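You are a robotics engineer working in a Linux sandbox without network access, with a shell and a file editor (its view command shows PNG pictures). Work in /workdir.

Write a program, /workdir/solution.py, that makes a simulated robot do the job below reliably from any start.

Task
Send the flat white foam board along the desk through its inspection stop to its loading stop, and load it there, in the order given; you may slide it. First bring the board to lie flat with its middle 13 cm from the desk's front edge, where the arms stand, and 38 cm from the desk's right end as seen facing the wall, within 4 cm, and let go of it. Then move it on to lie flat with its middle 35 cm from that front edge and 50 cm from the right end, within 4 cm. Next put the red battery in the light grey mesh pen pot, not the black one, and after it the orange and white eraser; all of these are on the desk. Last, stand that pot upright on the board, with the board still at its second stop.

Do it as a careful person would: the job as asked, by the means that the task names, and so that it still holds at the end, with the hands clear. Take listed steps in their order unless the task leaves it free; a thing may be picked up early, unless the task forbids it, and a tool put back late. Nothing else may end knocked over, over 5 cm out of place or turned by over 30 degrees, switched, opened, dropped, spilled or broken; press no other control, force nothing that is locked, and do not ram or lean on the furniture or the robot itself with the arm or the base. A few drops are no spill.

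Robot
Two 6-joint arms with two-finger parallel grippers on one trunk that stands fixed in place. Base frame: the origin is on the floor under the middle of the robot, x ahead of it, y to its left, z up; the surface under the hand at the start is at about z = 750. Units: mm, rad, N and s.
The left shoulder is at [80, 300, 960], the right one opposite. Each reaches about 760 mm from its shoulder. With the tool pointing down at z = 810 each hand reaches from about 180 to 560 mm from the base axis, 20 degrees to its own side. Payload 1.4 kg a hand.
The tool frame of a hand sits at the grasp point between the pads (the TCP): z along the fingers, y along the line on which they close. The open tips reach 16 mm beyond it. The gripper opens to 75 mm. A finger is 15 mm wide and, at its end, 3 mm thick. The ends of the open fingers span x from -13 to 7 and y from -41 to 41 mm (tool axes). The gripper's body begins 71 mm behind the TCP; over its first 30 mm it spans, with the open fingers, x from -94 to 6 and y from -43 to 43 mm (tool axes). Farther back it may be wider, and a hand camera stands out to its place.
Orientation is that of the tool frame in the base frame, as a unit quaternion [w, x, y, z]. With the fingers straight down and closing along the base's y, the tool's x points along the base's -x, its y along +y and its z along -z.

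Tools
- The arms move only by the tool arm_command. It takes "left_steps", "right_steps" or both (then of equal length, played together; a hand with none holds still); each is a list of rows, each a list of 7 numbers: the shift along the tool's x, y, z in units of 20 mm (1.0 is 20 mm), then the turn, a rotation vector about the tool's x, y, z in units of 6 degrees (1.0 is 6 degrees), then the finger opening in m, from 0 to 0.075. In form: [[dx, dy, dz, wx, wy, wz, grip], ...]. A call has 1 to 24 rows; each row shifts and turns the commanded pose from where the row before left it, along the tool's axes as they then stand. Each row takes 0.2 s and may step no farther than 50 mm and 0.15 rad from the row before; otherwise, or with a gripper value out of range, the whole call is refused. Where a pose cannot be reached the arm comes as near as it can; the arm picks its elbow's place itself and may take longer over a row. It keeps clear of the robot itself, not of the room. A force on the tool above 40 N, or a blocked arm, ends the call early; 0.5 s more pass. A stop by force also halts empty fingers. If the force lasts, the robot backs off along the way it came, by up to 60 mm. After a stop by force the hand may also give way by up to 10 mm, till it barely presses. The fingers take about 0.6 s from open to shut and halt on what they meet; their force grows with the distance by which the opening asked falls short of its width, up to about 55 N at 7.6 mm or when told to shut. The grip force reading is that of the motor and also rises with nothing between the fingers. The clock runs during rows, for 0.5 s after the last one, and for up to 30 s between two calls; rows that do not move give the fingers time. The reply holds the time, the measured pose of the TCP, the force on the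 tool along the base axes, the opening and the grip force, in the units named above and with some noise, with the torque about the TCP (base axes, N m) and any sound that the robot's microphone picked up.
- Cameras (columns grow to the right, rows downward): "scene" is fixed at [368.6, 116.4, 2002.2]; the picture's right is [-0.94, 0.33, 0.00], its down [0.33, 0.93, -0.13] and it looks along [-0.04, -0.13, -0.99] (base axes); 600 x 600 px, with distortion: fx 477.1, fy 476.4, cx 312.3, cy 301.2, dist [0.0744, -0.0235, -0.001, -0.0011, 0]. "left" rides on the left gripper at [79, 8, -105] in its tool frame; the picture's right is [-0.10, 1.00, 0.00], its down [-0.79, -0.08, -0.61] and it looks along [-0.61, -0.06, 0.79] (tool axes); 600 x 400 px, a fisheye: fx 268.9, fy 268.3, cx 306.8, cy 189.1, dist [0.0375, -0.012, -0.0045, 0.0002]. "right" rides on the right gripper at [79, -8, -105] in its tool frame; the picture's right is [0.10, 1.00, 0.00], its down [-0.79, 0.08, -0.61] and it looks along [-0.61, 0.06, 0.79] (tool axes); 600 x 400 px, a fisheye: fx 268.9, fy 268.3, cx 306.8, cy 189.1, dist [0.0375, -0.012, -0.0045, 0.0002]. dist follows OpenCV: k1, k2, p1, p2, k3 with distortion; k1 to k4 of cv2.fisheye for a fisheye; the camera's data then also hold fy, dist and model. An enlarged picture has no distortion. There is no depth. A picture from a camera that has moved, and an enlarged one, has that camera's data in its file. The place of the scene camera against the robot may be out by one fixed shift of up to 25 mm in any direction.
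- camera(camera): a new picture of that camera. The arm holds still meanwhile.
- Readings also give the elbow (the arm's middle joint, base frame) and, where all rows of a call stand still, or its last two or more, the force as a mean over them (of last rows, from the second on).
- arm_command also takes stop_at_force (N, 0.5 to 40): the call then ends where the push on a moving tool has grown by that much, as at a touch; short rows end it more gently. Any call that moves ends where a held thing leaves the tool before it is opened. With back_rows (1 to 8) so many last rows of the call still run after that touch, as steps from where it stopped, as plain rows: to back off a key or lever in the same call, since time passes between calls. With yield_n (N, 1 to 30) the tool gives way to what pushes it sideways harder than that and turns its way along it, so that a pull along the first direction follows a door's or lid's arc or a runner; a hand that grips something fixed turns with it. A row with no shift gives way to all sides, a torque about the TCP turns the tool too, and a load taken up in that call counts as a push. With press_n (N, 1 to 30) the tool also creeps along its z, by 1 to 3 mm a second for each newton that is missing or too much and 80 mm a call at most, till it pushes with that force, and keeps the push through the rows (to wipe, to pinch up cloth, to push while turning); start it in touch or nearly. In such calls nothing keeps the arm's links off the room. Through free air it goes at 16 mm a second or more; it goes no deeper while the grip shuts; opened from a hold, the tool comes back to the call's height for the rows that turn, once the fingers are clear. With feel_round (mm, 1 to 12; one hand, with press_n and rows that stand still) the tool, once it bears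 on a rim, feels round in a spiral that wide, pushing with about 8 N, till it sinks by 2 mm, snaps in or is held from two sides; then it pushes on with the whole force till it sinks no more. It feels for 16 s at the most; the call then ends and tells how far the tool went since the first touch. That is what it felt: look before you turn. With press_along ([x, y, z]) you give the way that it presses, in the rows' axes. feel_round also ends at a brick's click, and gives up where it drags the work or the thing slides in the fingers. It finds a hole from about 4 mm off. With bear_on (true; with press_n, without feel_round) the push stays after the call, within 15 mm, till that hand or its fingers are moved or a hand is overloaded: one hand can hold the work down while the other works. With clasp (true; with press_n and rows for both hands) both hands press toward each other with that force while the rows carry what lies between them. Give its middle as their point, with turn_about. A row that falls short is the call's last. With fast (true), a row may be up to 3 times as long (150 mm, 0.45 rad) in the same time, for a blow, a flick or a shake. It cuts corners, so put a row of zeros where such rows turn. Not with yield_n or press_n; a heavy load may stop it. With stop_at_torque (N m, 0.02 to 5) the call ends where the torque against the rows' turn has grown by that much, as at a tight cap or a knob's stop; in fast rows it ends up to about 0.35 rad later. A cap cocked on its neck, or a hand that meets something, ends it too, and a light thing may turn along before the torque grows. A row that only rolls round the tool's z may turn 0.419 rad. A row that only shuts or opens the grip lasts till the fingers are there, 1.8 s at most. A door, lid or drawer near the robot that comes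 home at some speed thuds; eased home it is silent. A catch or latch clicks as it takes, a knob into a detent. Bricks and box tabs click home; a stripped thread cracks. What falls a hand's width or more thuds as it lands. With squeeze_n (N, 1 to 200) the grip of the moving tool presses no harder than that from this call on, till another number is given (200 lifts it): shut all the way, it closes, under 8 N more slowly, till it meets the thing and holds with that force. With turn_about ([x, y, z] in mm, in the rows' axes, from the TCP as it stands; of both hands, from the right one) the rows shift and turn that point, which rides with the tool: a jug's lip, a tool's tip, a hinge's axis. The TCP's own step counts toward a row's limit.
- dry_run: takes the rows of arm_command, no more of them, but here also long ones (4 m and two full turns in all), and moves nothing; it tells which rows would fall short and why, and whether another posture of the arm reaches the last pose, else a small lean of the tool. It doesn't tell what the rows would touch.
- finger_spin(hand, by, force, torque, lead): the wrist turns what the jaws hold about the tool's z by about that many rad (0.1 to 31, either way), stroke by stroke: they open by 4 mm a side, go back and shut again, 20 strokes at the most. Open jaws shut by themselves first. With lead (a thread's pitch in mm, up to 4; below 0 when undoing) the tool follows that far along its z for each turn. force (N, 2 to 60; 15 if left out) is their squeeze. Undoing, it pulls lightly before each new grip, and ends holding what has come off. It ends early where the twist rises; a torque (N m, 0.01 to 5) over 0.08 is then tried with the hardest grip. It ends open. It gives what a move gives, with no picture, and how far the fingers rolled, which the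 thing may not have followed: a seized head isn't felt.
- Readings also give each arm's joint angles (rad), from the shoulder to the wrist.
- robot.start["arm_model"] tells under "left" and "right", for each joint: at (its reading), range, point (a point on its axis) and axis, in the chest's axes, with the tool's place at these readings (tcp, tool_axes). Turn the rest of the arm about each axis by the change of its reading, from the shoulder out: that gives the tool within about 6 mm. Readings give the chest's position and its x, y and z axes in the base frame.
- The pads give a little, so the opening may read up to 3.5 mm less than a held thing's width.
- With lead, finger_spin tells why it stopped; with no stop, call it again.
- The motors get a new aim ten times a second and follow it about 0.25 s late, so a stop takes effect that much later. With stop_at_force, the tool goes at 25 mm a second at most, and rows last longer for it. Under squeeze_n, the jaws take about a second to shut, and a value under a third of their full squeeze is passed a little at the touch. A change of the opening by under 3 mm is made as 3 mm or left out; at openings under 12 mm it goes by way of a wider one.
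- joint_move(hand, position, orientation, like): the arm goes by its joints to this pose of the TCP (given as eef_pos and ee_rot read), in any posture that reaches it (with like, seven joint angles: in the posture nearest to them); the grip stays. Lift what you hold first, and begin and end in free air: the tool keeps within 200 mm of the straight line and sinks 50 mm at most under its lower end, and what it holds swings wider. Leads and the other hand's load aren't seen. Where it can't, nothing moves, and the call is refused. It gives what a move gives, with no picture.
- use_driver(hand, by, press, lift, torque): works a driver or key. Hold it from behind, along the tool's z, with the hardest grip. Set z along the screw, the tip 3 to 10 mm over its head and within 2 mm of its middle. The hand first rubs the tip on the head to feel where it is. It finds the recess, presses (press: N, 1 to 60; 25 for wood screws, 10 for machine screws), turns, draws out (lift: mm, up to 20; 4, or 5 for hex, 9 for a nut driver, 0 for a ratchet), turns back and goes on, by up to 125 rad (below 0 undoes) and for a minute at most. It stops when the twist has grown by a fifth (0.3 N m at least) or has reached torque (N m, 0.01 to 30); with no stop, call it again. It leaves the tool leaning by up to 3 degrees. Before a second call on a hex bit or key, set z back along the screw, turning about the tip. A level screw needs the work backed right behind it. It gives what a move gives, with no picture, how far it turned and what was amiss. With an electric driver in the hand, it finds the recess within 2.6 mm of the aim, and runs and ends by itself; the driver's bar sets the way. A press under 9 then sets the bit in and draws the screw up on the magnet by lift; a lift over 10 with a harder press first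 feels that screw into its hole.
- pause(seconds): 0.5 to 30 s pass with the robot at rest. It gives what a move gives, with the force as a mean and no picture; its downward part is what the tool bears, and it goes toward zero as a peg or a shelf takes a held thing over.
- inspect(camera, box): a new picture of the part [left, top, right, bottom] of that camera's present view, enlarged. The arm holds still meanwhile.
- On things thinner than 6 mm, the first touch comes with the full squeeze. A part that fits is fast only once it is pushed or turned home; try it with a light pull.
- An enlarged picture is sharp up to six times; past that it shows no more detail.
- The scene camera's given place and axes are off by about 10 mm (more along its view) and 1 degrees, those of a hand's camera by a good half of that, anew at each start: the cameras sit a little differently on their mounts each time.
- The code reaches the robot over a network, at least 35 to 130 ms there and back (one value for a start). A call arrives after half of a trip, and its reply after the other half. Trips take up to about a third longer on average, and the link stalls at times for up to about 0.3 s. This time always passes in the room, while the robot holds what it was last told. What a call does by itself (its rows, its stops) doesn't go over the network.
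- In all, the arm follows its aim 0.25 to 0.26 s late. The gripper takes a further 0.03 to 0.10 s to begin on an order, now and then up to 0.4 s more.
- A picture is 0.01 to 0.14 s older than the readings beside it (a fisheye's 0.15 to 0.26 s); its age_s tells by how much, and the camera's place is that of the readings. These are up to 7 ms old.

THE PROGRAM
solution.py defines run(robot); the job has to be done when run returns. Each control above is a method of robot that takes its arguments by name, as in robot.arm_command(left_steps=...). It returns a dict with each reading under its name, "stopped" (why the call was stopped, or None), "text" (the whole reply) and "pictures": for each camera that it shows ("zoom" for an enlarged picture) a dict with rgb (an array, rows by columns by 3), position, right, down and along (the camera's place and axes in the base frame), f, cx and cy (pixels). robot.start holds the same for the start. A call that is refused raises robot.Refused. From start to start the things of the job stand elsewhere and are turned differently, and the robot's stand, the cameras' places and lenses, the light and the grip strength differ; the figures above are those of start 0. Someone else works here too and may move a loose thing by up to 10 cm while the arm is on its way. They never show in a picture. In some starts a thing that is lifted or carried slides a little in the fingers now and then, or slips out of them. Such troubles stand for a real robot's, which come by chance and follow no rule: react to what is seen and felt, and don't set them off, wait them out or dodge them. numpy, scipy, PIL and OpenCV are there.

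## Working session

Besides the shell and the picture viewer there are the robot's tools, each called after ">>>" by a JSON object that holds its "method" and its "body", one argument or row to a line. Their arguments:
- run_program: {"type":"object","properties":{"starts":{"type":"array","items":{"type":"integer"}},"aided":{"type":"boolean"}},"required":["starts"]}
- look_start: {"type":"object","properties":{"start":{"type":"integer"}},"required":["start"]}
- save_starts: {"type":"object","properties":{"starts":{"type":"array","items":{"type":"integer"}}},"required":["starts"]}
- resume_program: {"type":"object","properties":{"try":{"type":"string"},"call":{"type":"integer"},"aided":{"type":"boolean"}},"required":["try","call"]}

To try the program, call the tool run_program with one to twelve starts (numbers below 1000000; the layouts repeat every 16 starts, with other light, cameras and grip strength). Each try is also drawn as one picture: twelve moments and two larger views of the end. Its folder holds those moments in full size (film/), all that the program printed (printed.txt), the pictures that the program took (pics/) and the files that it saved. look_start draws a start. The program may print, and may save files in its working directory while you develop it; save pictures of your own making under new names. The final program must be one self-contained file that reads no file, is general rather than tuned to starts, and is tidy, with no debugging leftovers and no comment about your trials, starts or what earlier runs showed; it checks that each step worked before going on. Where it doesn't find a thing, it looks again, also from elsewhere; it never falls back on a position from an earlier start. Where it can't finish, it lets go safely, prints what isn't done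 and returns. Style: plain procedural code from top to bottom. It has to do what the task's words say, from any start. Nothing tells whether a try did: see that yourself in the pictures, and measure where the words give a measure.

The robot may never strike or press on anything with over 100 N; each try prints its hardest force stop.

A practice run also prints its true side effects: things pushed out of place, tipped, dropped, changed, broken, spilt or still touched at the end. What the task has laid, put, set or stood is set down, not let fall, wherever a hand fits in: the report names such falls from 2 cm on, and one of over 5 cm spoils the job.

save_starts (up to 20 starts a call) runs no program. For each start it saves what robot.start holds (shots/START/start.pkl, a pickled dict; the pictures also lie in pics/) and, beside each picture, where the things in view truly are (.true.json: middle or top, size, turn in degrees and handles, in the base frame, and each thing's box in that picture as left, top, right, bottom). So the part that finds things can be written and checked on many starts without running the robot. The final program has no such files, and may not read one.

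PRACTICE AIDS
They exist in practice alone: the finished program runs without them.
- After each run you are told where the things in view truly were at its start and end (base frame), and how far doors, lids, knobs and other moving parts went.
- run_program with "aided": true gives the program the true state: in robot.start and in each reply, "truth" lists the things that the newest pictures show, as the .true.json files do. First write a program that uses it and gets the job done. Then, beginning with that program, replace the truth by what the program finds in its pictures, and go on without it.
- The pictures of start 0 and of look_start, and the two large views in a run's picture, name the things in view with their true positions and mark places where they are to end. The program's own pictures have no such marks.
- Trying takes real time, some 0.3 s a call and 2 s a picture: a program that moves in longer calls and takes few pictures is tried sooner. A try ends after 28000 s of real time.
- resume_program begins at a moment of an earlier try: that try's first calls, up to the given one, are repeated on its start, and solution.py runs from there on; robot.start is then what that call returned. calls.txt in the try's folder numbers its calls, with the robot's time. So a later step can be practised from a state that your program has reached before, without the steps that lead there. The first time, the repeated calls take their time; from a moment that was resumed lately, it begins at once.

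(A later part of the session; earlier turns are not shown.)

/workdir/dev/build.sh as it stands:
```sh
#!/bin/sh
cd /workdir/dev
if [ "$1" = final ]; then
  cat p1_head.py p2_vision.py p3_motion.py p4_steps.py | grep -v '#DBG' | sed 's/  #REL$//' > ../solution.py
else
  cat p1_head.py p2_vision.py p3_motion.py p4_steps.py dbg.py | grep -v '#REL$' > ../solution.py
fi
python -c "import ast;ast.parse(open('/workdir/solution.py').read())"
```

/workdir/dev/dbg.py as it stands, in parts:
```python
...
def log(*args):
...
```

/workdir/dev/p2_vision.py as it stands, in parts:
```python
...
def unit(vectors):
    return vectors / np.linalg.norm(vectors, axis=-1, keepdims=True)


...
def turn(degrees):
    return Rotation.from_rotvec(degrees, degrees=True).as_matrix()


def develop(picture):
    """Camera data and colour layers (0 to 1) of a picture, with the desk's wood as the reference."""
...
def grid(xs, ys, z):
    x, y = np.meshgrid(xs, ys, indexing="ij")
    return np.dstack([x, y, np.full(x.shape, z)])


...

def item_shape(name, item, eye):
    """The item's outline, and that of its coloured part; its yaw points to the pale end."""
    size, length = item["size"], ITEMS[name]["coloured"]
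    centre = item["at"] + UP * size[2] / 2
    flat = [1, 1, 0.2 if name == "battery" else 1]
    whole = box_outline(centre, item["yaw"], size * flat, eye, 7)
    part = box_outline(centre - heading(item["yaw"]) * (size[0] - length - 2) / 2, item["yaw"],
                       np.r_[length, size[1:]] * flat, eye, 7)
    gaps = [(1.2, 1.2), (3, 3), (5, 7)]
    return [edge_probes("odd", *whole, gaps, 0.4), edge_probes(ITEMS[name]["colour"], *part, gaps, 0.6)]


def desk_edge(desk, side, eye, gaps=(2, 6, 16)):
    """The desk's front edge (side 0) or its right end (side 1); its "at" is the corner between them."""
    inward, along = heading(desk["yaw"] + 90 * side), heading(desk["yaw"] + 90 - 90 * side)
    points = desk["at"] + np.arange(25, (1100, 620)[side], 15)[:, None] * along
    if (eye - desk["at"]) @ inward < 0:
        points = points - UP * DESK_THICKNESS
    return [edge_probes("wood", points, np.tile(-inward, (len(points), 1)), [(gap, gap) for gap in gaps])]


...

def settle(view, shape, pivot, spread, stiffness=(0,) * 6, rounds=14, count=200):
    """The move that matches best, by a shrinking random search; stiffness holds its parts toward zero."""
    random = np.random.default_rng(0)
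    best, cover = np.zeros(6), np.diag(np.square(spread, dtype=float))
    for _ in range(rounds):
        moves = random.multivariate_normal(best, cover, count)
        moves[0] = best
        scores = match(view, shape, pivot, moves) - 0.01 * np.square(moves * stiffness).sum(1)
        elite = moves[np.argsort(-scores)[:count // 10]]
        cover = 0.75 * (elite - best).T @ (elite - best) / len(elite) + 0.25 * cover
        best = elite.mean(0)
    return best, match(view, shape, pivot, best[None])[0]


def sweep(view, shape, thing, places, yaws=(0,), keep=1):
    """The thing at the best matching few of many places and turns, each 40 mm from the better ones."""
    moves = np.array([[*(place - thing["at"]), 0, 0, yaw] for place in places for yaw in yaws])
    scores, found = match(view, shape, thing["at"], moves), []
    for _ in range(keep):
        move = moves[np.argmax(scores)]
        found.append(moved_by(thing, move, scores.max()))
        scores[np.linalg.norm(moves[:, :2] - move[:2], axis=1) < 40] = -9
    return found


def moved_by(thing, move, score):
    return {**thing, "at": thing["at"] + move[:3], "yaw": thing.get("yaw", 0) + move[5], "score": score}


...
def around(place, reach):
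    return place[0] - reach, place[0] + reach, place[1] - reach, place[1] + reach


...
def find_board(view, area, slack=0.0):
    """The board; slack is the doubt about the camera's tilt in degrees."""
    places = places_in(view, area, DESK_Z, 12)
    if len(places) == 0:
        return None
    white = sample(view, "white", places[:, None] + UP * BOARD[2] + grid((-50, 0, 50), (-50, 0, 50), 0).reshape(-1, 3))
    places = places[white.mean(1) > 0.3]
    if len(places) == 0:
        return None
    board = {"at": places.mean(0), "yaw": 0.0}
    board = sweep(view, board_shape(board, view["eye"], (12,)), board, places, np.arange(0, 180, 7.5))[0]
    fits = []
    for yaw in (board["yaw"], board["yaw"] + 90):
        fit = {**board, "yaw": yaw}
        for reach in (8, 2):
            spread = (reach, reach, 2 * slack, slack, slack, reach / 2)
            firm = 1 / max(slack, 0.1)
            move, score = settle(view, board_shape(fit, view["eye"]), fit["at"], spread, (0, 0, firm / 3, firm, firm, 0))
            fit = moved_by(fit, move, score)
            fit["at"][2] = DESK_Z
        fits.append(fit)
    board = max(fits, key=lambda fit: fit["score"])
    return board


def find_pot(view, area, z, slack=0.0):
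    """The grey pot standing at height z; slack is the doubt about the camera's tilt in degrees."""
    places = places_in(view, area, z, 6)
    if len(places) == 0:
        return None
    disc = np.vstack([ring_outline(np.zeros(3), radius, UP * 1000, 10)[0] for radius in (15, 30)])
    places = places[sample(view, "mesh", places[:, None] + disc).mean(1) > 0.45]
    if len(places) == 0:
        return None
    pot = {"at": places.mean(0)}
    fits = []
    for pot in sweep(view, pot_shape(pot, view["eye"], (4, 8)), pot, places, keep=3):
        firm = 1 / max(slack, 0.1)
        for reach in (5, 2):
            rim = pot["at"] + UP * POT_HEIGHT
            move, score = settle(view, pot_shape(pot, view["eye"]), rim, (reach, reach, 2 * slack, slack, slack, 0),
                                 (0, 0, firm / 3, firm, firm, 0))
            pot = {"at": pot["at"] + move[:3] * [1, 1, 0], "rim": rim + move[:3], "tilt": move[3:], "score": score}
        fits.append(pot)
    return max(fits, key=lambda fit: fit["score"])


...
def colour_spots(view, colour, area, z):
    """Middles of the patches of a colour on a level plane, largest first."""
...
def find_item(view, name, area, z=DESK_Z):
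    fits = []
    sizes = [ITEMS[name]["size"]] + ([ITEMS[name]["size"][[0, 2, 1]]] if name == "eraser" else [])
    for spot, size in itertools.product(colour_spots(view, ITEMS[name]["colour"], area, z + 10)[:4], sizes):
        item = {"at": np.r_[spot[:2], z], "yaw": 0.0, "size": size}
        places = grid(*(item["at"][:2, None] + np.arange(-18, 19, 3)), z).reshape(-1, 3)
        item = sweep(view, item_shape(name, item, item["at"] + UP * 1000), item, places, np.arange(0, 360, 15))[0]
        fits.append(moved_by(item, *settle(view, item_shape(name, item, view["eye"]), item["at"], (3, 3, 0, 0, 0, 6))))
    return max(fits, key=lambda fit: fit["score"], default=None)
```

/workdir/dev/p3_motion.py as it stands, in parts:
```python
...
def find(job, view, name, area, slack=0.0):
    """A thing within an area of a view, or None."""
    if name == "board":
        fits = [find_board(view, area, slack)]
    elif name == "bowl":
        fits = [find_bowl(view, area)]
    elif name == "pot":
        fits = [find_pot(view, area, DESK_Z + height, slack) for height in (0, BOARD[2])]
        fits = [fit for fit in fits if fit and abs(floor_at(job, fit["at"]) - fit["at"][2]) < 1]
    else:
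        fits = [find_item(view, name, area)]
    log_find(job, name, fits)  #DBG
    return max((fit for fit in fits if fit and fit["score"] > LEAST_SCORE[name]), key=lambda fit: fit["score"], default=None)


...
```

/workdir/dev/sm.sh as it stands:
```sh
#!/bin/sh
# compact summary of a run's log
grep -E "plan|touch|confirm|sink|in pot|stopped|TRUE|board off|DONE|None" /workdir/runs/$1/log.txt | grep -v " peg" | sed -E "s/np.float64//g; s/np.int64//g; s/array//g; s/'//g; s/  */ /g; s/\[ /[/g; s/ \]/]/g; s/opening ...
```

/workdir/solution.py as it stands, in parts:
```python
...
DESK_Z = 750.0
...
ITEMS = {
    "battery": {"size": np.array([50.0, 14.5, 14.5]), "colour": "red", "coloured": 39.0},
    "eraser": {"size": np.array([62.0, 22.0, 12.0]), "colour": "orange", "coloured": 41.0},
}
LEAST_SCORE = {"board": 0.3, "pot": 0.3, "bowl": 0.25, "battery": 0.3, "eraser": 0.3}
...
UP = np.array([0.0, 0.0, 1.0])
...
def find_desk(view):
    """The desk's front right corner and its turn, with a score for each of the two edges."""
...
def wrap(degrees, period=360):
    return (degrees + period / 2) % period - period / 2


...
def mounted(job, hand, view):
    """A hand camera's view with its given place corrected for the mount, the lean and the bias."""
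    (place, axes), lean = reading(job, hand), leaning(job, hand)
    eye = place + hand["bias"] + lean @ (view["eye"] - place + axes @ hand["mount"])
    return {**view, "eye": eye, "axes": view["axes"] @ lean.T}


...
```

```bash
cd /workdir; for s in 1 2 5 7 13; do echo "== $s"; dev/sm.sh 014_start$s | cut -c1-2600; done
```

```text
== 1
 24.2 DONE find the desk|board off inspection stop 239.54|plan board {right,(0),([363.2,-504.1,794.8,-33.9,10. ,0.])|confirm board [0.9 1.5 0.]|confirm board [-2.6 -0.9 0.]|board touch -2.87|TRUE 25 board [391,-486,762] -> [424,-311,761]|TRUE 26 board [424,-311,761] -> [424,-257,762]|TRUE 27 board [424,-257,762] -> [414,-253,764]|board off inspection stop 7.76|DONE bring the board|board off loading stop 246.79|plan board {right,(0),([360. ,-265. ,794.7,16.9,32. ,0.])|confirm board [-1. -2.8 0.]|confirm board [2.3 2.6 0.]|board touch -2.95|TRUE 43 board [415,-252,762] -> [584,-156,762]|TRUE 44 board [584,-156,762] -> [632,-128,762]|board off loading stop 4.74|DONE bring the board|plan battery {left,(44.5),([373.5,137.5,767.5,366.1,-15. ,0.])|confirm battery [0.9 -1.6 0.]|confirm battery [1.2 -0.2 0.]|item touch 3.27 width 13.10 xy [0.6 -1.3]|TRUE 60 aa battery [391,154,757] -> [384,156,776] tilt 2|plan pot {left,(0),([346.9,43.5,835.9,-41.8,28. ,0.]),cost: (5.3)}|TRUE 61 aa battery [384,156,776] -> [340,88,930] tilt 42|TRUE 62 aa battery [340,88,930] -> [337,90,925] tilt 42|confirm pot [-4.4 -0.1 0.8]|TRUE 64 aa battery [337,90,925] -> [367,56,895] tilt 43|TRUE 65 aa battery [367,56,895] -> [366,56,886] tilt 42|confirm pot [0.8 1.2 0.7]|TRUE 69 aa battery [366,58,886] -> [369,56,890] tilt 42|TRUE 70 aa battery [369,56,890] -> [372,54,834] tilt 42|sink 5.19|TRUE 71 aa battery [372,54,834] -> [376,67,761] tilt 13|in pot battery [373,7]|DONE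 put the battery|plan eraser {left,(52.0),([273.7,160. ,767.5,78.8,-15. ,0.])|confirm eraser [-2. 0.6 0.]|confirm eraser [1.4 0.6 0.]|item touch 1.17 width 21.30 xy [-0.5 -2.]|TRUE 89 eraser [290,175,756] -> [283,175,787] tilt 2|plan pot {left,(0),([345.7,44.4,835.9,-41.8,28. ,0.]),cost: (4.6)}|TRUE 90 eraser [283,175,787] -> [339,87,928] tilt 42|confirm pot [-2.7 -0.6 0.9]|TRUE 92 eraser [339,87,928] -> [375,57,898] tilt 44|TRUE 93 eraser [375,57,898] -> [370,56,889] tilt 42|confirm pot [-0.8 -0.4 0.]|TRUE 95 eraser [370,56,889] -> [369,55,830] tilt 42|sink 0.37|TRUE 96 aa battery [376,67,761] -> [379,69,761] tilt 5|TRUE 96 eraser [369,55,830] -> [367,44,765] tilt 90|in pot eraser [429,704]|DONE put the eraser|board off loading stop 4.74|plan pot {right,(46),([378.5,12.7,834.7,49.2,48. ,0.])|confirm pot [-6.7 -6.7 5.6]|confirm pot [2.2 -0.1 -0.2]|sink 5.73|TRUE 112 aa battery [379,69,761] -> [385,69,764] tilt 40|TRUE 112 eraser [366,44,765] -> [371,51,767] tilt 92|TRUE 112 pen pot [370,53,799] -> [376,57,801] tilt 3|TRUE 113 aa battery [385,69,764] -> [379,63,763] tilt 39|TRUE 113 eraser [371,51,767] -> [365,46,767] tilt
== 2
 23.1 DONE find the desk|board off inspection stop 108.02|plan board {right,(0),([505.9,-162.4,794.8,17.1,10. ,0.])|confirm board [2.3 -1.5 0.]|confirm board [-2.5 -1.2 0.]|board touch -2.71|TRUE 21 board [513,-171,762] -> [447,-145,761]|TRUE 22 board [447,-145,761] -> [413,-152,764]|board off inspection stop 8.31|DONE bring the board|board off loading stop 249.77|plan board {right,(0),([377.2,-155.6,794.7,27.2,32. ,0.])|confirm board [-2. 1.9 0.]|confirm board [8.5 1.2 0.]|board touch 4.85|TRUE 37 board [414,-152,762] -> [579,-59,762]|TRUE 38 board [579,-59,762] -> [633,-27,762]|board off loading stop 5.72|DONE bring the board|plan battery {left,(44.5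),([482.6,351.6,766.6,62. ,-5. ,0.])|confirm battery [5.7 2.6 0.]|TRUE 48 aa battery [494,345,757] -> [486,259,757] tilt 171|find battery None|confirm battery [-11.8 -83.7 0.]|plan battery {left,(44.5),([469.2,267. ,766.5,41.8,5. ,0.])|confirm battery [3.9 -1.4 0.]|confirm battery [1.2 0.8 0.]|item touch -1.45 width 13.10 xy [-0.1 -1.]|TRUE 61 aa battery [488,258,757] -> [479,258,772] tilt 171|plan pot {left,(0),([389.9,169.2,835. ,-21.6,40. ,0.]),cost: (18.9)}|TRUE 62 aa battery [479,258,772] -> [355,185,916] tilt 144|confirm pot [-9.8 -0.6 3.9]|TRUE 64 aa battery [355,185,916] -> [405,159,896] tilt 143|TRUE 65 aa battery [405,159,896] -> [403,159,887] tilt 144|confirm pot [-0.9 0.8 0.2]|TRUE 68 aa battery [402,159,887] -> [404,158,833] tilt 144|sink 3.53|TRUE 69 aa battery [404,158,833] -> [415,168,761] tilt 176|in pot battery [403,1]|DONE put the battery|plan eraser {left,(52.0),([392.9,427.5,767.5,327.4,-15. ,0.])|confirm eraser [-9.3 4.5 0.]|confirm eraser [-3.3 2. 0.]|item touch -2.61 width 20.90 xy [2.2 1.2]|TRUE 89 eraser [403,421,756] -> [400,421,774] tilt 1|plan pot {left,(0),([391.8,168.1,835.9,-21.7,28. ,0.]),cost: (5.4)}|TRUE 90 eraser [400,421,774] -> [362,183,930] tilt 42|confirm pot [4.8 -5.7 2.5]|TRUE 92 eraser [362,183,930] -> [411,159,898] tilt 43|TRUE 93 eraser [411,159,898] -> [409,159,887] tilt 41|confirm pot [-2.7 0.1 -0.2]|TRUE 97 eraser [408,158,888] -> [409,158,837] tilt 43|TRUE 98 eraser [409,158,837] -> [408,158,829] tilt 42|sink -0.52|TRUE 99 aa battery [415,168,761] -> [417,175,761] tilt 167|TRUE 99 eraser [408,158,829] -> [406,157,760]|in pot eraser [454,875]|DONE put the eraser|board off loading stop 5.63|plan pot {right,(46),([427.8,142.6,834.7,53.9,48. ,0.])|confirm pot [-7.3 8.7 7.6]|confirm pot [0.5 -5.1 4.5]|sink -0.60|TRUE 120 aa battery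 [417,175,761] -> [417,171,761] tilt 177|TRUE 122 aa battery [416,170,761] -> [409,162,762] tilt 164|TRUE 122 eraser [406,153,760] -> [
== 5
 22.4 DONE find the desk|board off inspection stop 118.38|plan board {right,(0),([326.6,-301.8,795. ,18.8,26. ,0.])|confirm board [-1.2 1.2 0.]|confirm board [5.6 0.2 0.]|board touch -4.99|TRUE 24 board [361,-302,762] -> [414,-195,762]|board off inspection stop 5.09|DONE bring the board|board off loading stop 246.35|plan board {right,(0),([354. ,-203.3,794.7,23.2,32. ,0.])|confirm board [-2.1 -3.3 0.]|confirm board [2.4 1.2 0.]|board touch -1.14|TRUE 38 board [414,-195,762] -> [584,-104,762]|TRUE 39 board [584,-104,762] -> [632,-77,762]|board off loading stop 6.42|DONE bring the board|plan battery {left,(44.5),([361.1,369.5,767.5,419.9,-15. ,0.])|confirm battery [5.3 -5.2 0.]|confirm battery [0.5 1.9 0.]|TRUE 54 aa battery [388,353,757] -> [383,355,757] tilt 14|item touch 7.65 width 13.20 xy [-5. -0.9]|TRUE 55 aa battery [383,355,757] -> [381,353,778] tilt 13|plan pot {left,(0),([457. ,200.5,835.9,-14.1,28. ,0.]),cost: (4.5)}|TRUE 56 aa battery [381,353,778] -> [452,199,928] tilt 45|TRUE 57 aa battery [452,199,928] -> [448,199,922] tilt 45|confirm pot [-6.9 3.2 3.9]|TRUE 59 aa battery [448,199,922] -> [489,188,898] tilt 46|TRUE 60 aa battery [489,188,898] -> [486,187,885] tilt 45|confirm pot [0.3 2.6 0.7]|TRUE 63 aa battery [485,188,885] -> [488,191,887] tilt 45|TRUE 64 aa battery [488,191,887] -> [491,190,837] tilt 46|TRUE 65 aa battery [491,190,837] -> [491,190,829] tilt 46|sink -0.45|TRUE 66 aa battery [491,190,829] -> [482,182,761] tilt 59|in pot battery [402,0]|DONE put the battery|plan eraser {left,(52.0),([333.4,161.9,767. ,357.3,25. ,0.])|confirm eraser [-1. 6.3 0.]|confirm eraser [1.2 -1.1 0.]|item touch 2.74 width 20.90 xy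 [1. 0.4]|TRUE 83 eraser [369,153,756] -> [361,157,782] tilt 2|plan pot {left,(0),([465.2,198.4,838.6,-14.1,8. ,0.]),cost: (34.6)}|TRUE 84 eraser [361,157,782] -> [482,192,940] tilt 16|TRUE 85 eraser [482,192,940] -> [482,192,932] tilt 17|confirm pot [-7.1 0.2 5.2]|TRUE 87 eraser [482,192,932] -> [491,190,891] tilt 17|TRUE 88 eraser [491,190,891] -> [488,191,884] tilt 17|confirm pot [-0.5 0.1 1.8]|TRUE 91 eraser [488,191,883] -> [485,192,885] tilt 18|TRUE 92 eraser [485,192,885] -> [488,191,888] tilt 17|TRUE 93 eraser [488,191,888] -> [492,190,844] tilt 15|TRUE 94 eraser [492,190,844] -> [493,190,830] tilt 15|sink 0.53|TRUE 95 aa battery [482,182,761] -> [486,172,761] tilt 105|TRUE 95 eraser [493,190,830] -> [496,195,765] tilt 90|in pot eraser [453,511]|DONE put the eraser|board off loading stop 6.34|plan pot {right,(46),([432.2,212.6,834.7,65.8,48. ,0.])|confirm pot [-1.2 -5.3 9.9]|confirm pot [-1.8 -2.8 2.2]|mv 112 r 5 [431.
== 7
 22.6 DONE find the desk|board off inspection stop 231.01|plan board {right,(0),([447.1,-345.2,794.8,-6.6,10. ,0.])|confirm board [-3.8 -5.6 0.]|confirm board [5.5 -1.4 0.]|board touch -2.11|TRUE 25 board [444,-371,762] -> [424,-203,761]|TRUE 26 board [424,-203,761] -> [412,-161,762]|TRUE 27 board [412,-161,762] -> [402,-160,764]|board off inspection stop 20.04|plan board {right,(0),([396.4,-141.8,795. ,27.7,26. ,0.])|confirm board [-0. 12.2 0.]|confirm board [3.4 1.4 0.]|board touch 2.79|TRUE 38 board [403,-160,762] -> [407,-151,762]|board off inspection stop 11.08|DONE bring the board|board off loading stop 254.90|plan board {right,(0),([355.1,-134. ,794.7,30.6,32. ,0.])|confirm board [-2.4 2.2 0.]|confirm board [6.2 2.4 0.]|board touch 1.66|TRUE 54 board [408,-151,762] -> [571,-50,762]|TRUE 55 board [571,-50,762] -> [626,-16,762]|board off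 loading stop 2.19|DONE bring the board|plan battery {left,(44.5),([467.8,488.5,767.5,498. ,-15. ,0.])|confirm battery [4.2 -16.8 0.]|confirm battery [-1.1 -0.7 0.]|TRUE 72 aa battery [486,456,757] -> [488,459,757] tilt 1|item touch -1.22 width 13.20 xy [2.2 2.6]|TRUE 73 aa battery [488,459,757] -> [481,453,774] tilt 2|plan pot {left,(0),([494.5,185.7,835.9,-14.7,28. ,0.]),cost: (4.5)}|TRUE 74 aa battery [481,453,774] -> [479,193,920] tilt 39|TRUE 75 aa battery [479,193,920] -> [465,158,923] tilt 44|confirm pot [-4.2 18.4 0.6]|TRUE 77 aa battery [465,158,923] -> [503,158,897] tilt 45|TRUE 78 aa battery [503,158,897] -> [502,161,884] tilt 44|confirm pot [1.1 1.5 0.1]|TRUE 81 aa battery [503,163,885] -> [508,163,832] tilt 44|sink 4.85|TRUE 82 aa battery [508,163,832] -> [517,153,761] tilt 87|in pot battery [394,2]|DONE put the battery|plan eraser {left,(52.0),([314.7,285.3,767.5,367.3,-15. ,0.])|confirm eraser [-3.7 18.8 0.]|confirm eraser [2. -1.8 0.]|TRUE 98 eraser [324,262,756] -> [323,267,756]|item touch 7.08 width 20.80 xy [-2.6 3.3]|TRUE 99 eraser [323,267,756] -> [319,267,780] tilt 1|plan pot {left,(0),([493.7,185.9,835.9,-14.7,28. ,0.]),cost: (5.0)}|TRUE 100 eraser [319,267,780] -> [464,175,929] tilt 42|confirm pot [-1.7 1. 0.6]|TRUE 102 eraser [464,175,929] -> [509,160,900] tilt 44|TRUE 103 eraser [509,160,900] -> [508,161,888] tilt 43|confirm pot [-0.2 1.5 -0.1]|TRUE 105 eraser [508,161,888] -> [508,161,831] tilt 43|sink 2.14|TRUE 106 aa battery [517,153,761] -> [512,150,761] tilt 46|TRUE 106 eraser [508,161,831] -> [511,168,765] tilt 90|in pot eraser [422,431]|DONE put the eraser|board off loading stop 2.17|plan pot {right,(46),([521.5,151.9,834.7,32.5,48. ,0.])|confirm pot [2.8 -3.2 10.5]|confirm pot [0.9 -
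== 13
 0.0 TRUE 1 paper scrap [800,-440,754] -> [775,-300,753]|TRUE 1 paper scrap [775,-300,753] -> [775,-390,753]|TRUE 1 paper scrap [775,-390,753] -> [810,-335,754]|TRUE 1 paper scrap [810,-335,754] -> [800,-440,754]|TRUE 8 paper scrap [800,-440,754] -> [775,-300,753]|TRUE 8 paper scrap [775,-300,753] -> [775,-390,753]|TRUE 8 paper scrap [775,-390,753] -> [810,-335,754]|TRUE 8 paper scrap [810,-335,754] -> [800,-440,754]|TRUE 9 paper scrap [800,-440,754] -> [775,-300,753]|TRUE 9 paper scrap [775,-300,753] -> [775,-390,753]|TRUE 9 paper scrap [775,-390,753] -> [810,-335,754]|TRUE 9 paper scrap [810,-335,754] -> [800,-440,754]|DONE find the desk|board off inspection stop 183.20|plan board {right,(0),([457.8,-339.1,794.8,-5.6,10. ,0.])|TRUE 12 paper scrap [800,-440,754] -> [775,-300,753]|TRUE 12 paper scrap [775,-300,753] -> [775,-390,753]|TRUE 12 paper scrap [775,-390,753] -> [810,-335,754]|TRUE 12 paper scrap [810,-335,754] -> [800,-440,754]|TRUE 13 paper scrap [800,-440,754] -> [775,-300,753]|TRUE 13 paper scrap [775,-300,753] -> [775,-390,753]|TRUE 13 paper scrap [775,-390,753] -> [810,-335,754]|TRUE 13 paper scrap [810,-335,754] -> [800,-440,754]|confirm board [3.3 -2.2 0.]|TRUE 14 paper scrap [800,-440,754] -> [775,-300,753]|TRUE 14 paper scrap [775,-300,753] -> [775,-390,753]|TRUE 14 paper scrap [775,-390,753] -> [810,-335,754]|TRUE 14 paper scrap [810,-335,754] -> [800,-440,754]|TRUE 15 paper scrap [800,-440,754] -> [775,-300,753]|TRUE 15 paper scrap [775,-300,753] -> [775,-390,753]|TRUE 15 paper scrap [775,-390,753] -> [810,-335,754]|TRUE 15 paper scrap [810,-335,754] -> [800,-440,754]|TRUE 16 paper scrap [800,-440,754] -> [775,-300,753]|TRUE 16 paper scrap [775,-300,753] -> [775,-390,753]|TRUE 16 paper scrap [775,-390,753] -> [810,-335,754]|TRUE 16 paper scrap [810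,-335,754] -> [800,-440,754]|TRUE 17 paper scrap [800,-440,754] -> [775,-300,753]|TRUE 17 paper scrap [775,-300,753] -> [775,-390,753]|TRUE 17 paper scrap [775,-390,753] -> [810,-335,754]|TRUE 17 paper scrap [810,-335,754] -> [800,-440,754]|confirm board [2.5 0.3 0.]|TRUE 18 paper scrap [800,-440,754] -> [775,-300,753]|TRUE 18 paper scrap [775,-300,753] -> [775,-390,753]|TRUE 18 paper scrap [775,-390,753] -> [810,-335,754]|TRUE 18 paper scrap [810,-335,754] -> [800,-440,754]|TRUE 19 paper scrap [800,-440,754] -> [775,-300,753]|TRUE 19 paper scrap [775,-300,753] -> [775,-390,753]|TRUE 19 paper scrap [775,-390,753] -> [810,-335,754]|TRUE 19 paper scrap [810,-335,754] -> [800,-440,754]|TRUE 20 paper scrap [800,-440,754] -> [775,-300,753]|TRUE 20 paper scrap [775,-300,753] -> [775,-390,753]|TRUE
```

```bash
cd /workdir; cat dev/pics.py dev/t3.py; python dev/pics.py 3 420 014_start14:62,65,77 014_start14:184,189,88
```

```text
import sys,pickle,cv2,numpy as np
cols,w=int(sys.argv[1]),int(sys.argv[2]); ims=[]
for a in sys.argv[3:]:
    run,ns=a.split(':')
    for n in ns.split(','):
        im=pickle.load(open(f'../runs/{run}/v{int(n):03d}.pkl','rb'))['pic']['rgb'][...,::-1].copy()
        im=cv2.resize(im,(w,im.shape[0]*w//im.shape[1]),interpolation=cv2.INTER_AREA); cv2.putText(im,f'{run}:{n}',(3,14),0,.45,(0,255,255),1); ims.append(im)
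rows=[]
for i in range(0,len(ims),cols):
    r=ims[i:i+cols]; H=max(x.shape[0] for x in r); r=np.hstack([np.pad(x,((0,H-x.shape[0]),(0,0),(0,0))) for x in r]); rows.append(np.pad(r,((0,0),(0,cols*w-r.shape[1]),(0,0))))
cv2.imwrite('/tmp/m.png',np.vstack(rows))
import sys, json, time
exec(open('../solution.py').read())
np.set_printoptions(precision=0, suppress=True)
def truth(s):
    T = {}
    for c in ('scene', 'left', 'right'):
        for t in json.load(open(f'../shots/{s}/pics/000_{c}.true.json'))['things']:
            if 'centre' in t or 'desk' in t['name']: T[t['name']] = t
    return T
def make(s):
    T={}
    for k in range(s%16,80,16): T={**truth(k),**T}
    hands=[{"name":n,"base":np.array([60.,y,960]),"bias":np.zeros(3),"lean":np.zeros(3)} for n,y in (('left',300),('right',-300))]
    m={n:{'at':np.r_[T[t]['centre'][:2],750.],'yaw':T[t]['yaw']} for n,t in TRUE_NAMES.items()}
    for n in ITEMS: m[n]['size']=ITEMS[n]['size']
    return {'hands':hands,'map':m,'desk':{'at':np.array(T['desk front strip']['top'])-[135,600,0],'yaw':0.}}
def sh(p): return 'NONE' if p is None else f"{p['hand']['name'][0]}{p['pose'][3:]}c{p['cost']:.0f}" + (f"o{p['opening']:.0f}r{p['room']:.0f}s{p['reach']:.0f}" if 'room' in p else '')+(f">{p['put'][3:]}" if 'put' in p else '')
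if __name__=='__main__':
  for s in range(16):
    job=make(s); out=[]; t0=time.time()
    for st in STOPS:
        g=on_desk(job,STOPS[st]); out.append(sh(plan_drag(job,g))); job['map']['board']['at']=g
    for n in ITEMS:
        p=plan_grasp(job,n); out.append(sh(p))
        if p:
            it=job['map'][n]; ax=tool_axes(p['pose']); q=plan_drop(job,p['hand'],(it['at']+UP*6-p['pose'][:3])@ax*[1,0,1],unit(heading(it['yaw'])@ax*[1,0,1])); out.append(sh(q))
        del job['map'][n]
    p=plan_carry(job,g+UP*28); out.append(sh(p)+(f" short{apart(p['place'],g):.0f}" if p else ''))
    print(s,' '.join(out).replace('.','').replace('  ',' '),'%.1f'%(time.time()-t0))Traceback (most recent call last):
  File "/workdir/dev/pics.py", line 6, in <module>
    im=pickle.load(open(f'../runs/{run}/v{int(n):03d}.pkl','rb'))['pic']['rgb'][...,::-1].copy()
                   ~~~~^^^^^^^^^^^^^^^^^^^^^^^^^^^^^^^^^^^^^^^^^
FileNotFoundError: [Errno 2] No such file or directory: '../runs/014_start14/v062.pkl'
```

```bash
cd /workdir/dev; python pics.py 3 420 014_start14:62,65,77 014_start14:184,189,88; cat > sm.sh <<'EOF'
#!/bin/sh
# compact summary of a run's log
grep -E "plan|touch|confirm|sink|in pot|stopped|MOVED|board off|DONE|None|blocked|NOTE" /workdir/runs/$1/log.txt | grep -v TRUE | sed -E "s/np.float64//g; s/np.int64//g; s/array//g; s/'//g; s/  */ /g; s/\[ /[/g; s/ \]/]/g; s/opening: //; s/ turned False//; s/\.0([],])/\1/g; s/, (way|put|place|room|cost).*//; s/ F \[.*stopped/ stopped/; s/hand: //; s/pose: //; s/ offset//; s/foam lid/board/; s/ tilt 0//; s/, /,/g; s/(DONE \w+ \w+ \w+).*/\1/; s/confirm \w+/c/; s/([0-9])\.[0-9]*/\1/g; s/[(){}]//g; s/ ,/,/g" | cut -c1-125 | paste -sd'|' | sed -E 's/\| ?[0-9]+ /|/g'
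EOF
./sm.sh 014_start13
```

```text
 22 DONE find the desk|board off inspection stop 183|plan board right,0,[457,-339,794,-5,10,0]|c [3 -2 0]|c [2 0 0]|board touch -1|board off inspection stop 13|DONE bring the board|board off loading stop 253|plan board right,0,[374,-176,794,25,32,0]|c [-6 4 0]|c [9 6 0]|board touch 5|board off loading stop 12|DONE bring the board|plan battery left,44,[547,331,771,453,-15,-9]|c [-1 9 0]|c [-0 4 0]|item touch 7 width 13 xy [5 1]|plan pot left,0,[461,264,835,-5,28,0]|c [0 -13 6]|c [-0 1 0]|sink 0|in pot battery [105,1]|DONE put the battery|plan eraser left,52,[361,172,767,346,-15,0]|c [-2 -16 0]|c [1 0 0]|item touch 1 width 21 xy [-1 -3]|plan pot left,0,[461,264,835,-5,28,0]|c [2 4 7]|c [-0 0 0]|sink 1|in pot eraser [91,1007]|DONE put the eraser|board off loading stop 12|plan pot left,46,[464,226,834,-5,48,0]|c [4 3 9]|c [-0 0 0]|sink -0|pot touch 2|board off loading stop 13|DONE stand the pot
```

View /tmp/m.png

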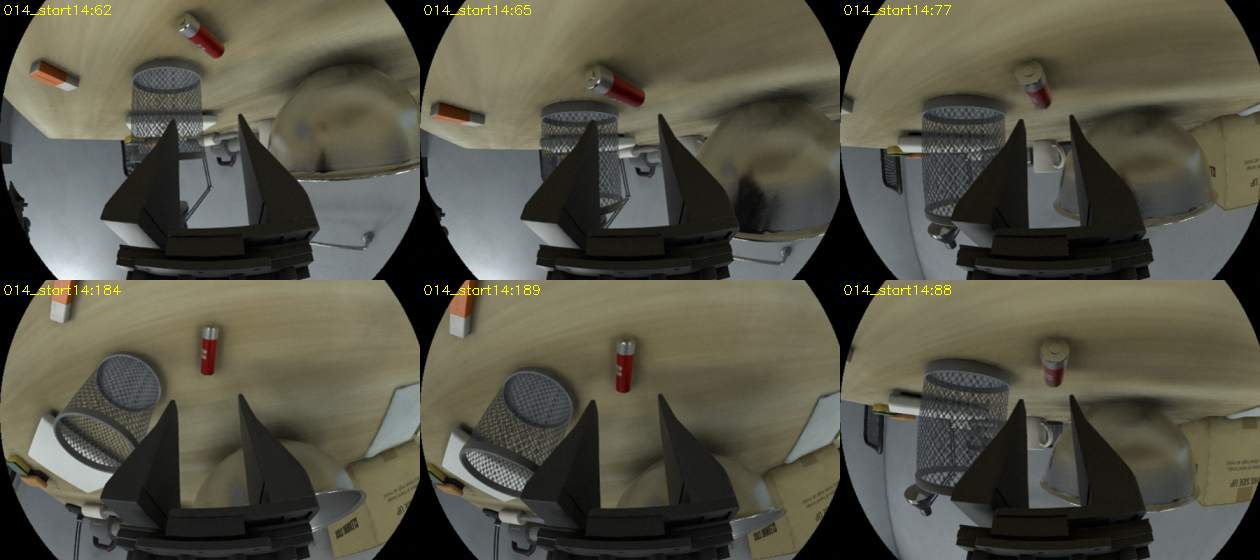

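```bash
cd /workdir/dev; cp -r . /tmp/dev_v14; cat t1.py; python - <<'EOF'
import re
def sub(path, old, new):
    s=open(path).read(); assert s.count(old)==1, (path, old[:50], s.count(old)); open(path,'w').write(s.replace(old,new))
s=open('p2_vision.py').read()
a=s.index('def item_shape'); b=s.index('def desk_edge')
s=s[:a]+'''def item_shape(name, item, eye):
    """Probes in and about the item, weighted by what each line of sight meets; its yaw points to the pale end."""
    size, frame = item["size"], turn(UP * item["yaw"])
    centre = item["at"] + UP * size[2] / 2
    points = (np.arange(600)[:, None] * [0.81917, 0.67104, 0.5497] % 1 - 0.5) * (size + [14, 14, 8])
    rays = points[:, None] + unit(points - (eye - centre) @ frame)[:, None] * np.arange(-60, 60)[:, None]
    inside = (np.abs(rays) < size / 2).all(2)
    if name == "battery":
        inside &= np.hypot(rays[..., 1], rays[..., 2]) < size[1] / 2
    solid = inside.any(1)
    coloured = solid & (rays[np.arange(len(rays)), inside.argmax(1), 0] < ITEMS[name]["coloured"] - size[0] / 2)
    return [(layer, centre + points @ frame.T, share * np.where(met, 1 / met.sum(), -1 / (~met).sum()))
            for layer, met, share in (("odd", solid, 0.4), (ITEMS[name]["colour"], coloured, 0.6))]


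'''+s[b:]
open('p2_vision.py','w').write(s)
sub('p2_vision.py','''        fits.append(moved_by(item, *settle(view, item_shape(name, item, view["eye"]), item["at"], (3, 3, 0, 0, 0, 6))))
''','''        for reach in (4, 2):
            spread = (reach, reach, 0, 0, 0, 1.5 * reach)
            item = moved_by(item, *settle(view, item_shape(name, item, view["eye"]), item["at"], spread, rounds=8))
        fits.append(item)
''')
EOF
./build.sh; cat > t4.py <<'EOF'
# item fits in saved hand pictures: compare builds
import sys,pickle,glob,time
exec(open(sys.argv[1]).read())
np.set_printoptions(precision=1, suppress=True)
for a in sys.argv[2:]:
    run,name,ns=a.split(':')
    for n in ns.split(','):
        d=pickle.load(open(f'../runs/{run}/v{int(n):03d}.pkl','rb')); job=d['job']
        hand=[h for h in job['hands'] if h['name']==d['kw']['camera']][0]
        hand['bias']=np.array([25.8,-5.4,-.9]) if run=='014_start14' else hand['bias']
        v=mounted(job,hand,develop(d['pic'])); t0=time.time()
        f=find_item(v,name,around(job['map'][name]['at'],100))
        print(run,n,f['at'][:2],round(f['yaw']%360),round(f['score'],2),'elev',round(np.degrees(np.arcsin(unit(v['eye']-f['at'])[2]))),'%.2fs'%(time.time()-t0))
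EOF
export OMP_NUM_THREADS=1; for b in ../runs/014_start14/solution.py ../solution.py; do python t4.py $b 014_start14:battery:62,65,70,74,77,80,82,86,88,184; done
```

```text
import sys, json, pickle, time
exec(open('p1_head.py').read() + open('p2_vision.py').read())
np.set_printoptions(precision=0, suppress=True, linewidth=200)
def truth(s):
    T = {}
    for c in ('scene', 'left', 'right'):
        for t in json.load(open(f'../shots/{s}/pics/000_{c}.true.json'))['things']:
            if 'centre' in t or 'desk' in t['name']: T[t['name']] = t
    return T
if __name__ == '__main__':
  for s in eval(sys.argv[1]):
    d = pickle.load(open(f'../shots/{s}/start.pkl', 'rb')); T = truth(s); t0 = time.time()
    v = develop(d['pictures']['scene'])
    desk = find_desk(v); c0 = np.array(T['desk front strip']['top']) - [135, 600, 0]
    R = turn([0, 0, -desk['yaw']]); A = (desk['at'][0], desk['at'][0] + 480, desk['at'][1], desk['at'][1] + 1150)
    out = f"{s} desk {(desk['at']-c0)[:2]} {desk['yaw']:.1f} {desk['edges'][0]:.2f} {desk['edges'][1]:.2f}"
    for n, f in (('foam lid', find_board(v, A)), ('pen pot', find_pot(v, A, DESK_Z)), ('water bowl', find_bowl(v, (A[0], A[1] + 100, A[2], A[3]))), ('aa battery', find_item(v, 'battery', A)), ('eraser', find_item(v, 'eraser', A))):
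        if f is None: out += f' | {n[:4]} none'; continue
        e = R @ (f['at'] - desk['at']) - (np.array(T[n]['centre']) - c0)
        out += f" | {n[:4]} {e[:2]} {f['score']:.2f}"
        if n in ('foam lid', 'aa battery', 'eraser'):
            m = 180 if n == 'foam lid' else 360
            out += f" {(f['yaw'] - desk['yaw'] - T[n]['yaw'] + m / 2) % m - m / 2:.0f}"
    print(out, '%.1fs' % (time.time() - t0), flush=True)
014_start14 62 [537.9 173.4] 159 0.75 elev 36 0.07s
014_start14 65 [546.3 159.3] 169 0.56 elev 22 0.07s
014_start14 70 [540.4 182.4] 159 0.74 elev 41 0.07s
014_start14 74 [540.7 180.8] 161 0.76 elev 38 0.07s
014_start14 77 [558.4 169.7] 159 0.54 elev 21 0.07s
014_start14 80 [538.8 180.3] 161 0.67 elev 46 0.07s
014_start14 82 [556.3 170.5] 159 0.61 elev 21 0.07s
014_start14 86 [538.8 180.7] 160 0.74 elev 44 0.06s
014_start14 88 [565.  172.9] 158 0.55 elev 20 0.07s
014_start14 184 [525.6 187.4] 163 0.8 elev 67 0.07s
014_start14 62 [543.3 172.2] 336 0.75 elev 35 0.26s
014_start14 65 [551.6 161.7] 329 0.71 elev 21 0.23s
014_start14 70 [533.7 185.4] 159 0.79 elev 43 0.24s
014_start14 74 [533.2 183.5] 161 0.76 elev 40 0.23s
014_start14 77 [566.8 165.2] 331 0.54 elev 20 0.23s
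014_start14 80 [542.6 179.7] 337 0.78 elev 45 0.23s
014_start14 82 [563.  168.1] 336 0.65 elev 21 0.24s
014_start14 86 [531.6 183.5] 160 0.79 elev 46 0.23s
014_start14 88 [567.1 172.7] 341 0.53 elev 20 0.24s
014_start14 184 [523.5 188.2] 161 0.77 elev 67 0.22s
```

```bash
cd /workdir/dev; cat > ed.py <<'EOF'
def sub(path, old, new):
    s=open(path).read(); assert s.count(old)==1, (path, old[:50], s.count(old)); open(path,'w').write(s.replace(old,new))
def func(path, name, new):
    s=open(path).read(); a=s.index(f'def {name}('); b=s.find('\n\n\n',a); b=len(s) if b<0 else b+1
    open(path,'w').write(s[:a]+new.strip('\n')+'\n'+s[b:])
EOF
python - <<'EOF'
from ed import *
func('p2_vision.py','find_item','''
def find_item(view, name, area):
    """An item lying on the desk; the eraser may also lie on its narrow side."""
    fits = []
    sizes = [ITEMS[name]["size"]] + ([ITEMS[name]["size"][[0, 2, 1]]] if name == "eraser" else [])
    for spot, size in itertools.product(colour_spots(view, ITEMS[name]["colour"], area, DESK_Z + 10)[:4], sizes):
        places = grid(*(spot[:2, None] + np.arange(-18, 19, 3)), DESK_Z).reshape(-1, 3)
        items = [{"at": places.mean(0), "yaw": yaw, "size": size} for yaw in range(0, 360, 15)]
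        item = best([sweep(view, item_shape(name, item, view["eye"]), item, places)[0] for item in items])
        for reach in (4, 2):
            spread = (reach, reach, 0, 0, 0, 1.5 * reach)
            item = moved_by(item, *settle(view, item_shape(name, item, view["eye"]), item["at"], spread, rounds=8))
        fits.append(item)
    return best(fits)
''')
sub('p2_vision.py','''def moved_by(''','''def best(fits):
    return max(fits, key=lambda fit: fit["score"], default=None)


def moved_by(''')
sub('p2_vision.py','''    board = max(fits, key=lambda fit: fit["score"])
    return board''','''    return best(fits)''')
sub('p2_vision.py','''        fits.append(pot)
    return max(fits, key=lambda fit: fit["score"])''','''        fits.append(pot)
    return best(fits)''')
s=open('p2_vision.py').read()
a=s.index('def settle'); b=s.index('def sweep')
s=s[:a]+s[a:b].replace('best,','mean,').replace('= best','= mean').replace('- best','- mean').replace('best =','mean =').replace('best[None]','mean[None]').replace('matches mean,','matches best,')+s[b:]
s=s.replace('np.arange(-60, 60)[:, None]','np.arange(-60, 60, 1.5)[:, None]')
open('p2_vision.py','w').write(s)
sub('p3_motion.py','''max((fit for fit in fits if fit and fit["score"] > LEAST_SCORE[name]), key=lambda fit: fit["score"], default=None)''','''best(fit for fit in fits if fit and fit["score"] > LEAST_SCORE[name])''')
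EOF
./build.sh; sed -n '/^def settle/,/^def sweep/p' p2_vision.py; export OMP_NUM_THREADS=1; python t4.py ../solution.py 014_start14:battery:62,65,70,74,77,80,82,86,88,184; nproc
```

```text
def settle(view, shape, pivot, spread, stiffness=(0,) * 6, rounds=14, count=200):
    """The move that matches best, by a shrinking random search; stiffness holds its parts toward zero."""
    random = np.random.default_rng(0)
    mean, cover = np.zeros(6), np.diag(np.square(spread, dtype=float))
    for _ in range(rounds):
        moves = random.multivariate_normal(mean, cover, count)
        moves[0] = mean
        scores = match(view, shape, pivot, moves) - 0.01 * np.square(moves * stiffness).sum(1)
        elite = moves[np.argsort(-scores)[:count // 10]]
        cover = 0.75 * (elite - mean).T @ (elite - mean) / len(elite) + 0.25 * cover
        mean = elite.mean(0)
    return mean, match(view, shape, pivot, mean[None])[0]


def sweep(view, shape, thing, places, yaws=(0,), keep=1):
014_start14 62 [530.8 177. ] 160 0.8 elev 38 0.27s
014_start14 65 [538.5 166.2] 163 0.8 elev 23 0.25s
014_start14 70 [533.7 185.4] 159 0.79 elev 43 0.25s
014_start14 74 [533.2 183.5] 161 0.76 elev 40 0.26s
014_start14 77 [543.1 174.9] 165 0.59 elev 23 0.25s
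014_start14 80 [543.1 179.3] 338 0.79 elev 45 0.26s
014_start14 82 [543.2 175.8] 163 0.7 elev 23 0.25s
014_start14 86 [531.6 183.5] 160 0.79 elev 46 0.25s
014_start14 88 [545.3 180.2] 163 0.59 elev 23 0.25s
014_start14 184 [523.5 188.2] 161 0.8 elev 67 0.24s
1
```

```bash
cd /workdir/dev; cat > t5.py <<'EOF'
import sys, json, pickle, time
exec(open(sys.argv[1]).read())
np.set_printoptions(precision=2, suppress=True, linewidth=200)
def truth(s):
    T = {}
    for c in ('scene', 'left', 'right'):
        for t in json.load(open(f'../shots/{s}/pics/000_{c}.true.json'))['things']:
            if 'centre' in t or 'desk' in t['name']: T[t['name']] = t
    return T
res={'battery':[], 'eraser':[]}
for s in range(80):
    d = pickle.load(open(f'../shots/{s}/start.pkl', 'rb')); T = truth(s)
    v = develop(d['pictures']['scene'])
    desk = find_desk(v); c0 = np.array(T['desk front strip']['top']) - [135, 600, 0]
    R = turn([0, 0, -desk['yaw']]); A = (desk['at'][0], desk['at'][0] + 480, desk['at'][1], desk['at'][1] + 1150)
    for n,tn in (('battery','aa battery'),('eraser','eraser')):
        f=find_item(v,n,A)
        if f is None or tn not in T: res[n].append((s,999,0,0,0)); continue
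        e = R @ (f['at'] - desk['at']) - (np.array(T[tn]['centre']) - c0)
        res[n].append((s,np.hypot(*e[:2]),f['score'],wrap(f['yaw']-desk['yaw']-T[tn]['yaw'],180),f['size'][1]))
for n,r in res.items():
    r=np.array(r); ok=(r[:,1]<20)
    print(n,'ok',ok.sum(),'err',np.percentile(r[ok,1],[50,90,100]),'score',np.percentile(r[ok,2],[0,5,20,50]),'yaw',np.percentile(abs(r[ok,3]),[50,90,100]),'narrow',(r[ok,4]==12).sum(),'bad',[(int(a),round(b),round(c,2)) for a,b,c,_,_ in r[~ok] if b<999])
EOF
export OMP_NUM_THREADS=1; time python t5.py ../runs/014_start14/solution.py; time python t5.py ../solution.py
```

```text
battery ok 64 err [ 8.51 17.03 19.87] score [0.33 0.37 0.53 0.62] yaw [ 0.75  2.96 84.25] narrow 0 bad [(0, 24, np.float64(0.48)), (5, 32, np.float64(0.37)), (11, 23, np.float64(0.22)), (16, 27, np.float64(0.5)), (18, 29, np.float64(0.29)), (20, 23, np.float64(0.65)), (25, 20, np.float64(0.52)), (32, 20, np.float64(0.53)), (37, 28, np.float64(0.74)), (48, 26, np.float64(0.57)), (54, 21, np.float64(0.25)), (61, 34, np.float64(0.54)), (64, 26, np.float64(0.47)), (70, 21, np.float64(0.66))]
eraser ok 75 err [ 7.32 16.2  19.76] score [0.31 0.48 0.53 0.6 ] yaw [0.77 2.16 6.81] narrow 1 bad [(18, 25, np.float64(0.61)), (20, 24, np.float64(0.62)), (48, 23, np.float64(0.57)), (52, 21, np.float64(0.58)), (61, 23, np.float64(0.52))]
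battery ok 65 err [ 7.55 16.09 19.87] score [0.17 0.34 0.61 0.66] yaw [ 0.96  2.65 64.43] narrow 0 bad [(0, 24, np.float64(0.52)), (16, 29, np.float64(0.61)), (18, 31, np.float64(0.24)), (20, 21, np.float64(0.66)), (33, 20, np.float64(0.73)), (37, 26, np.float64(0.74)), (38, 26, np.float64(0.66)), (40, 20, np.float64(0.48)), (43, 20, np.float64(0.63)), (48, 24, np.float64(0.64)), (54, 22, np.float64(0.22)), (61, 31, np.float64(0.6)), (64, 27, np.float64(0.54))]
eraser ok 74 err [ 8.41 16.01 19.74] score [0.56 0.68 0.7  0.75] yaw [0.69 2.14 5.72] narrow 2 bad [(18, 25, np.float64(0.77)), (20, 24, np.float64(0.73)), (39, 29, np.float64(0.77)), (48, 22, np.float64(0.75)), (61, 22, np.float64(0.73)), (71, 26, np.float64(0.62))]
real	0m32.099s
user	0m32.837s
sys	0m0.600s

real	1m56.275s
user	2m2.574s
sys	0m5.080s
```

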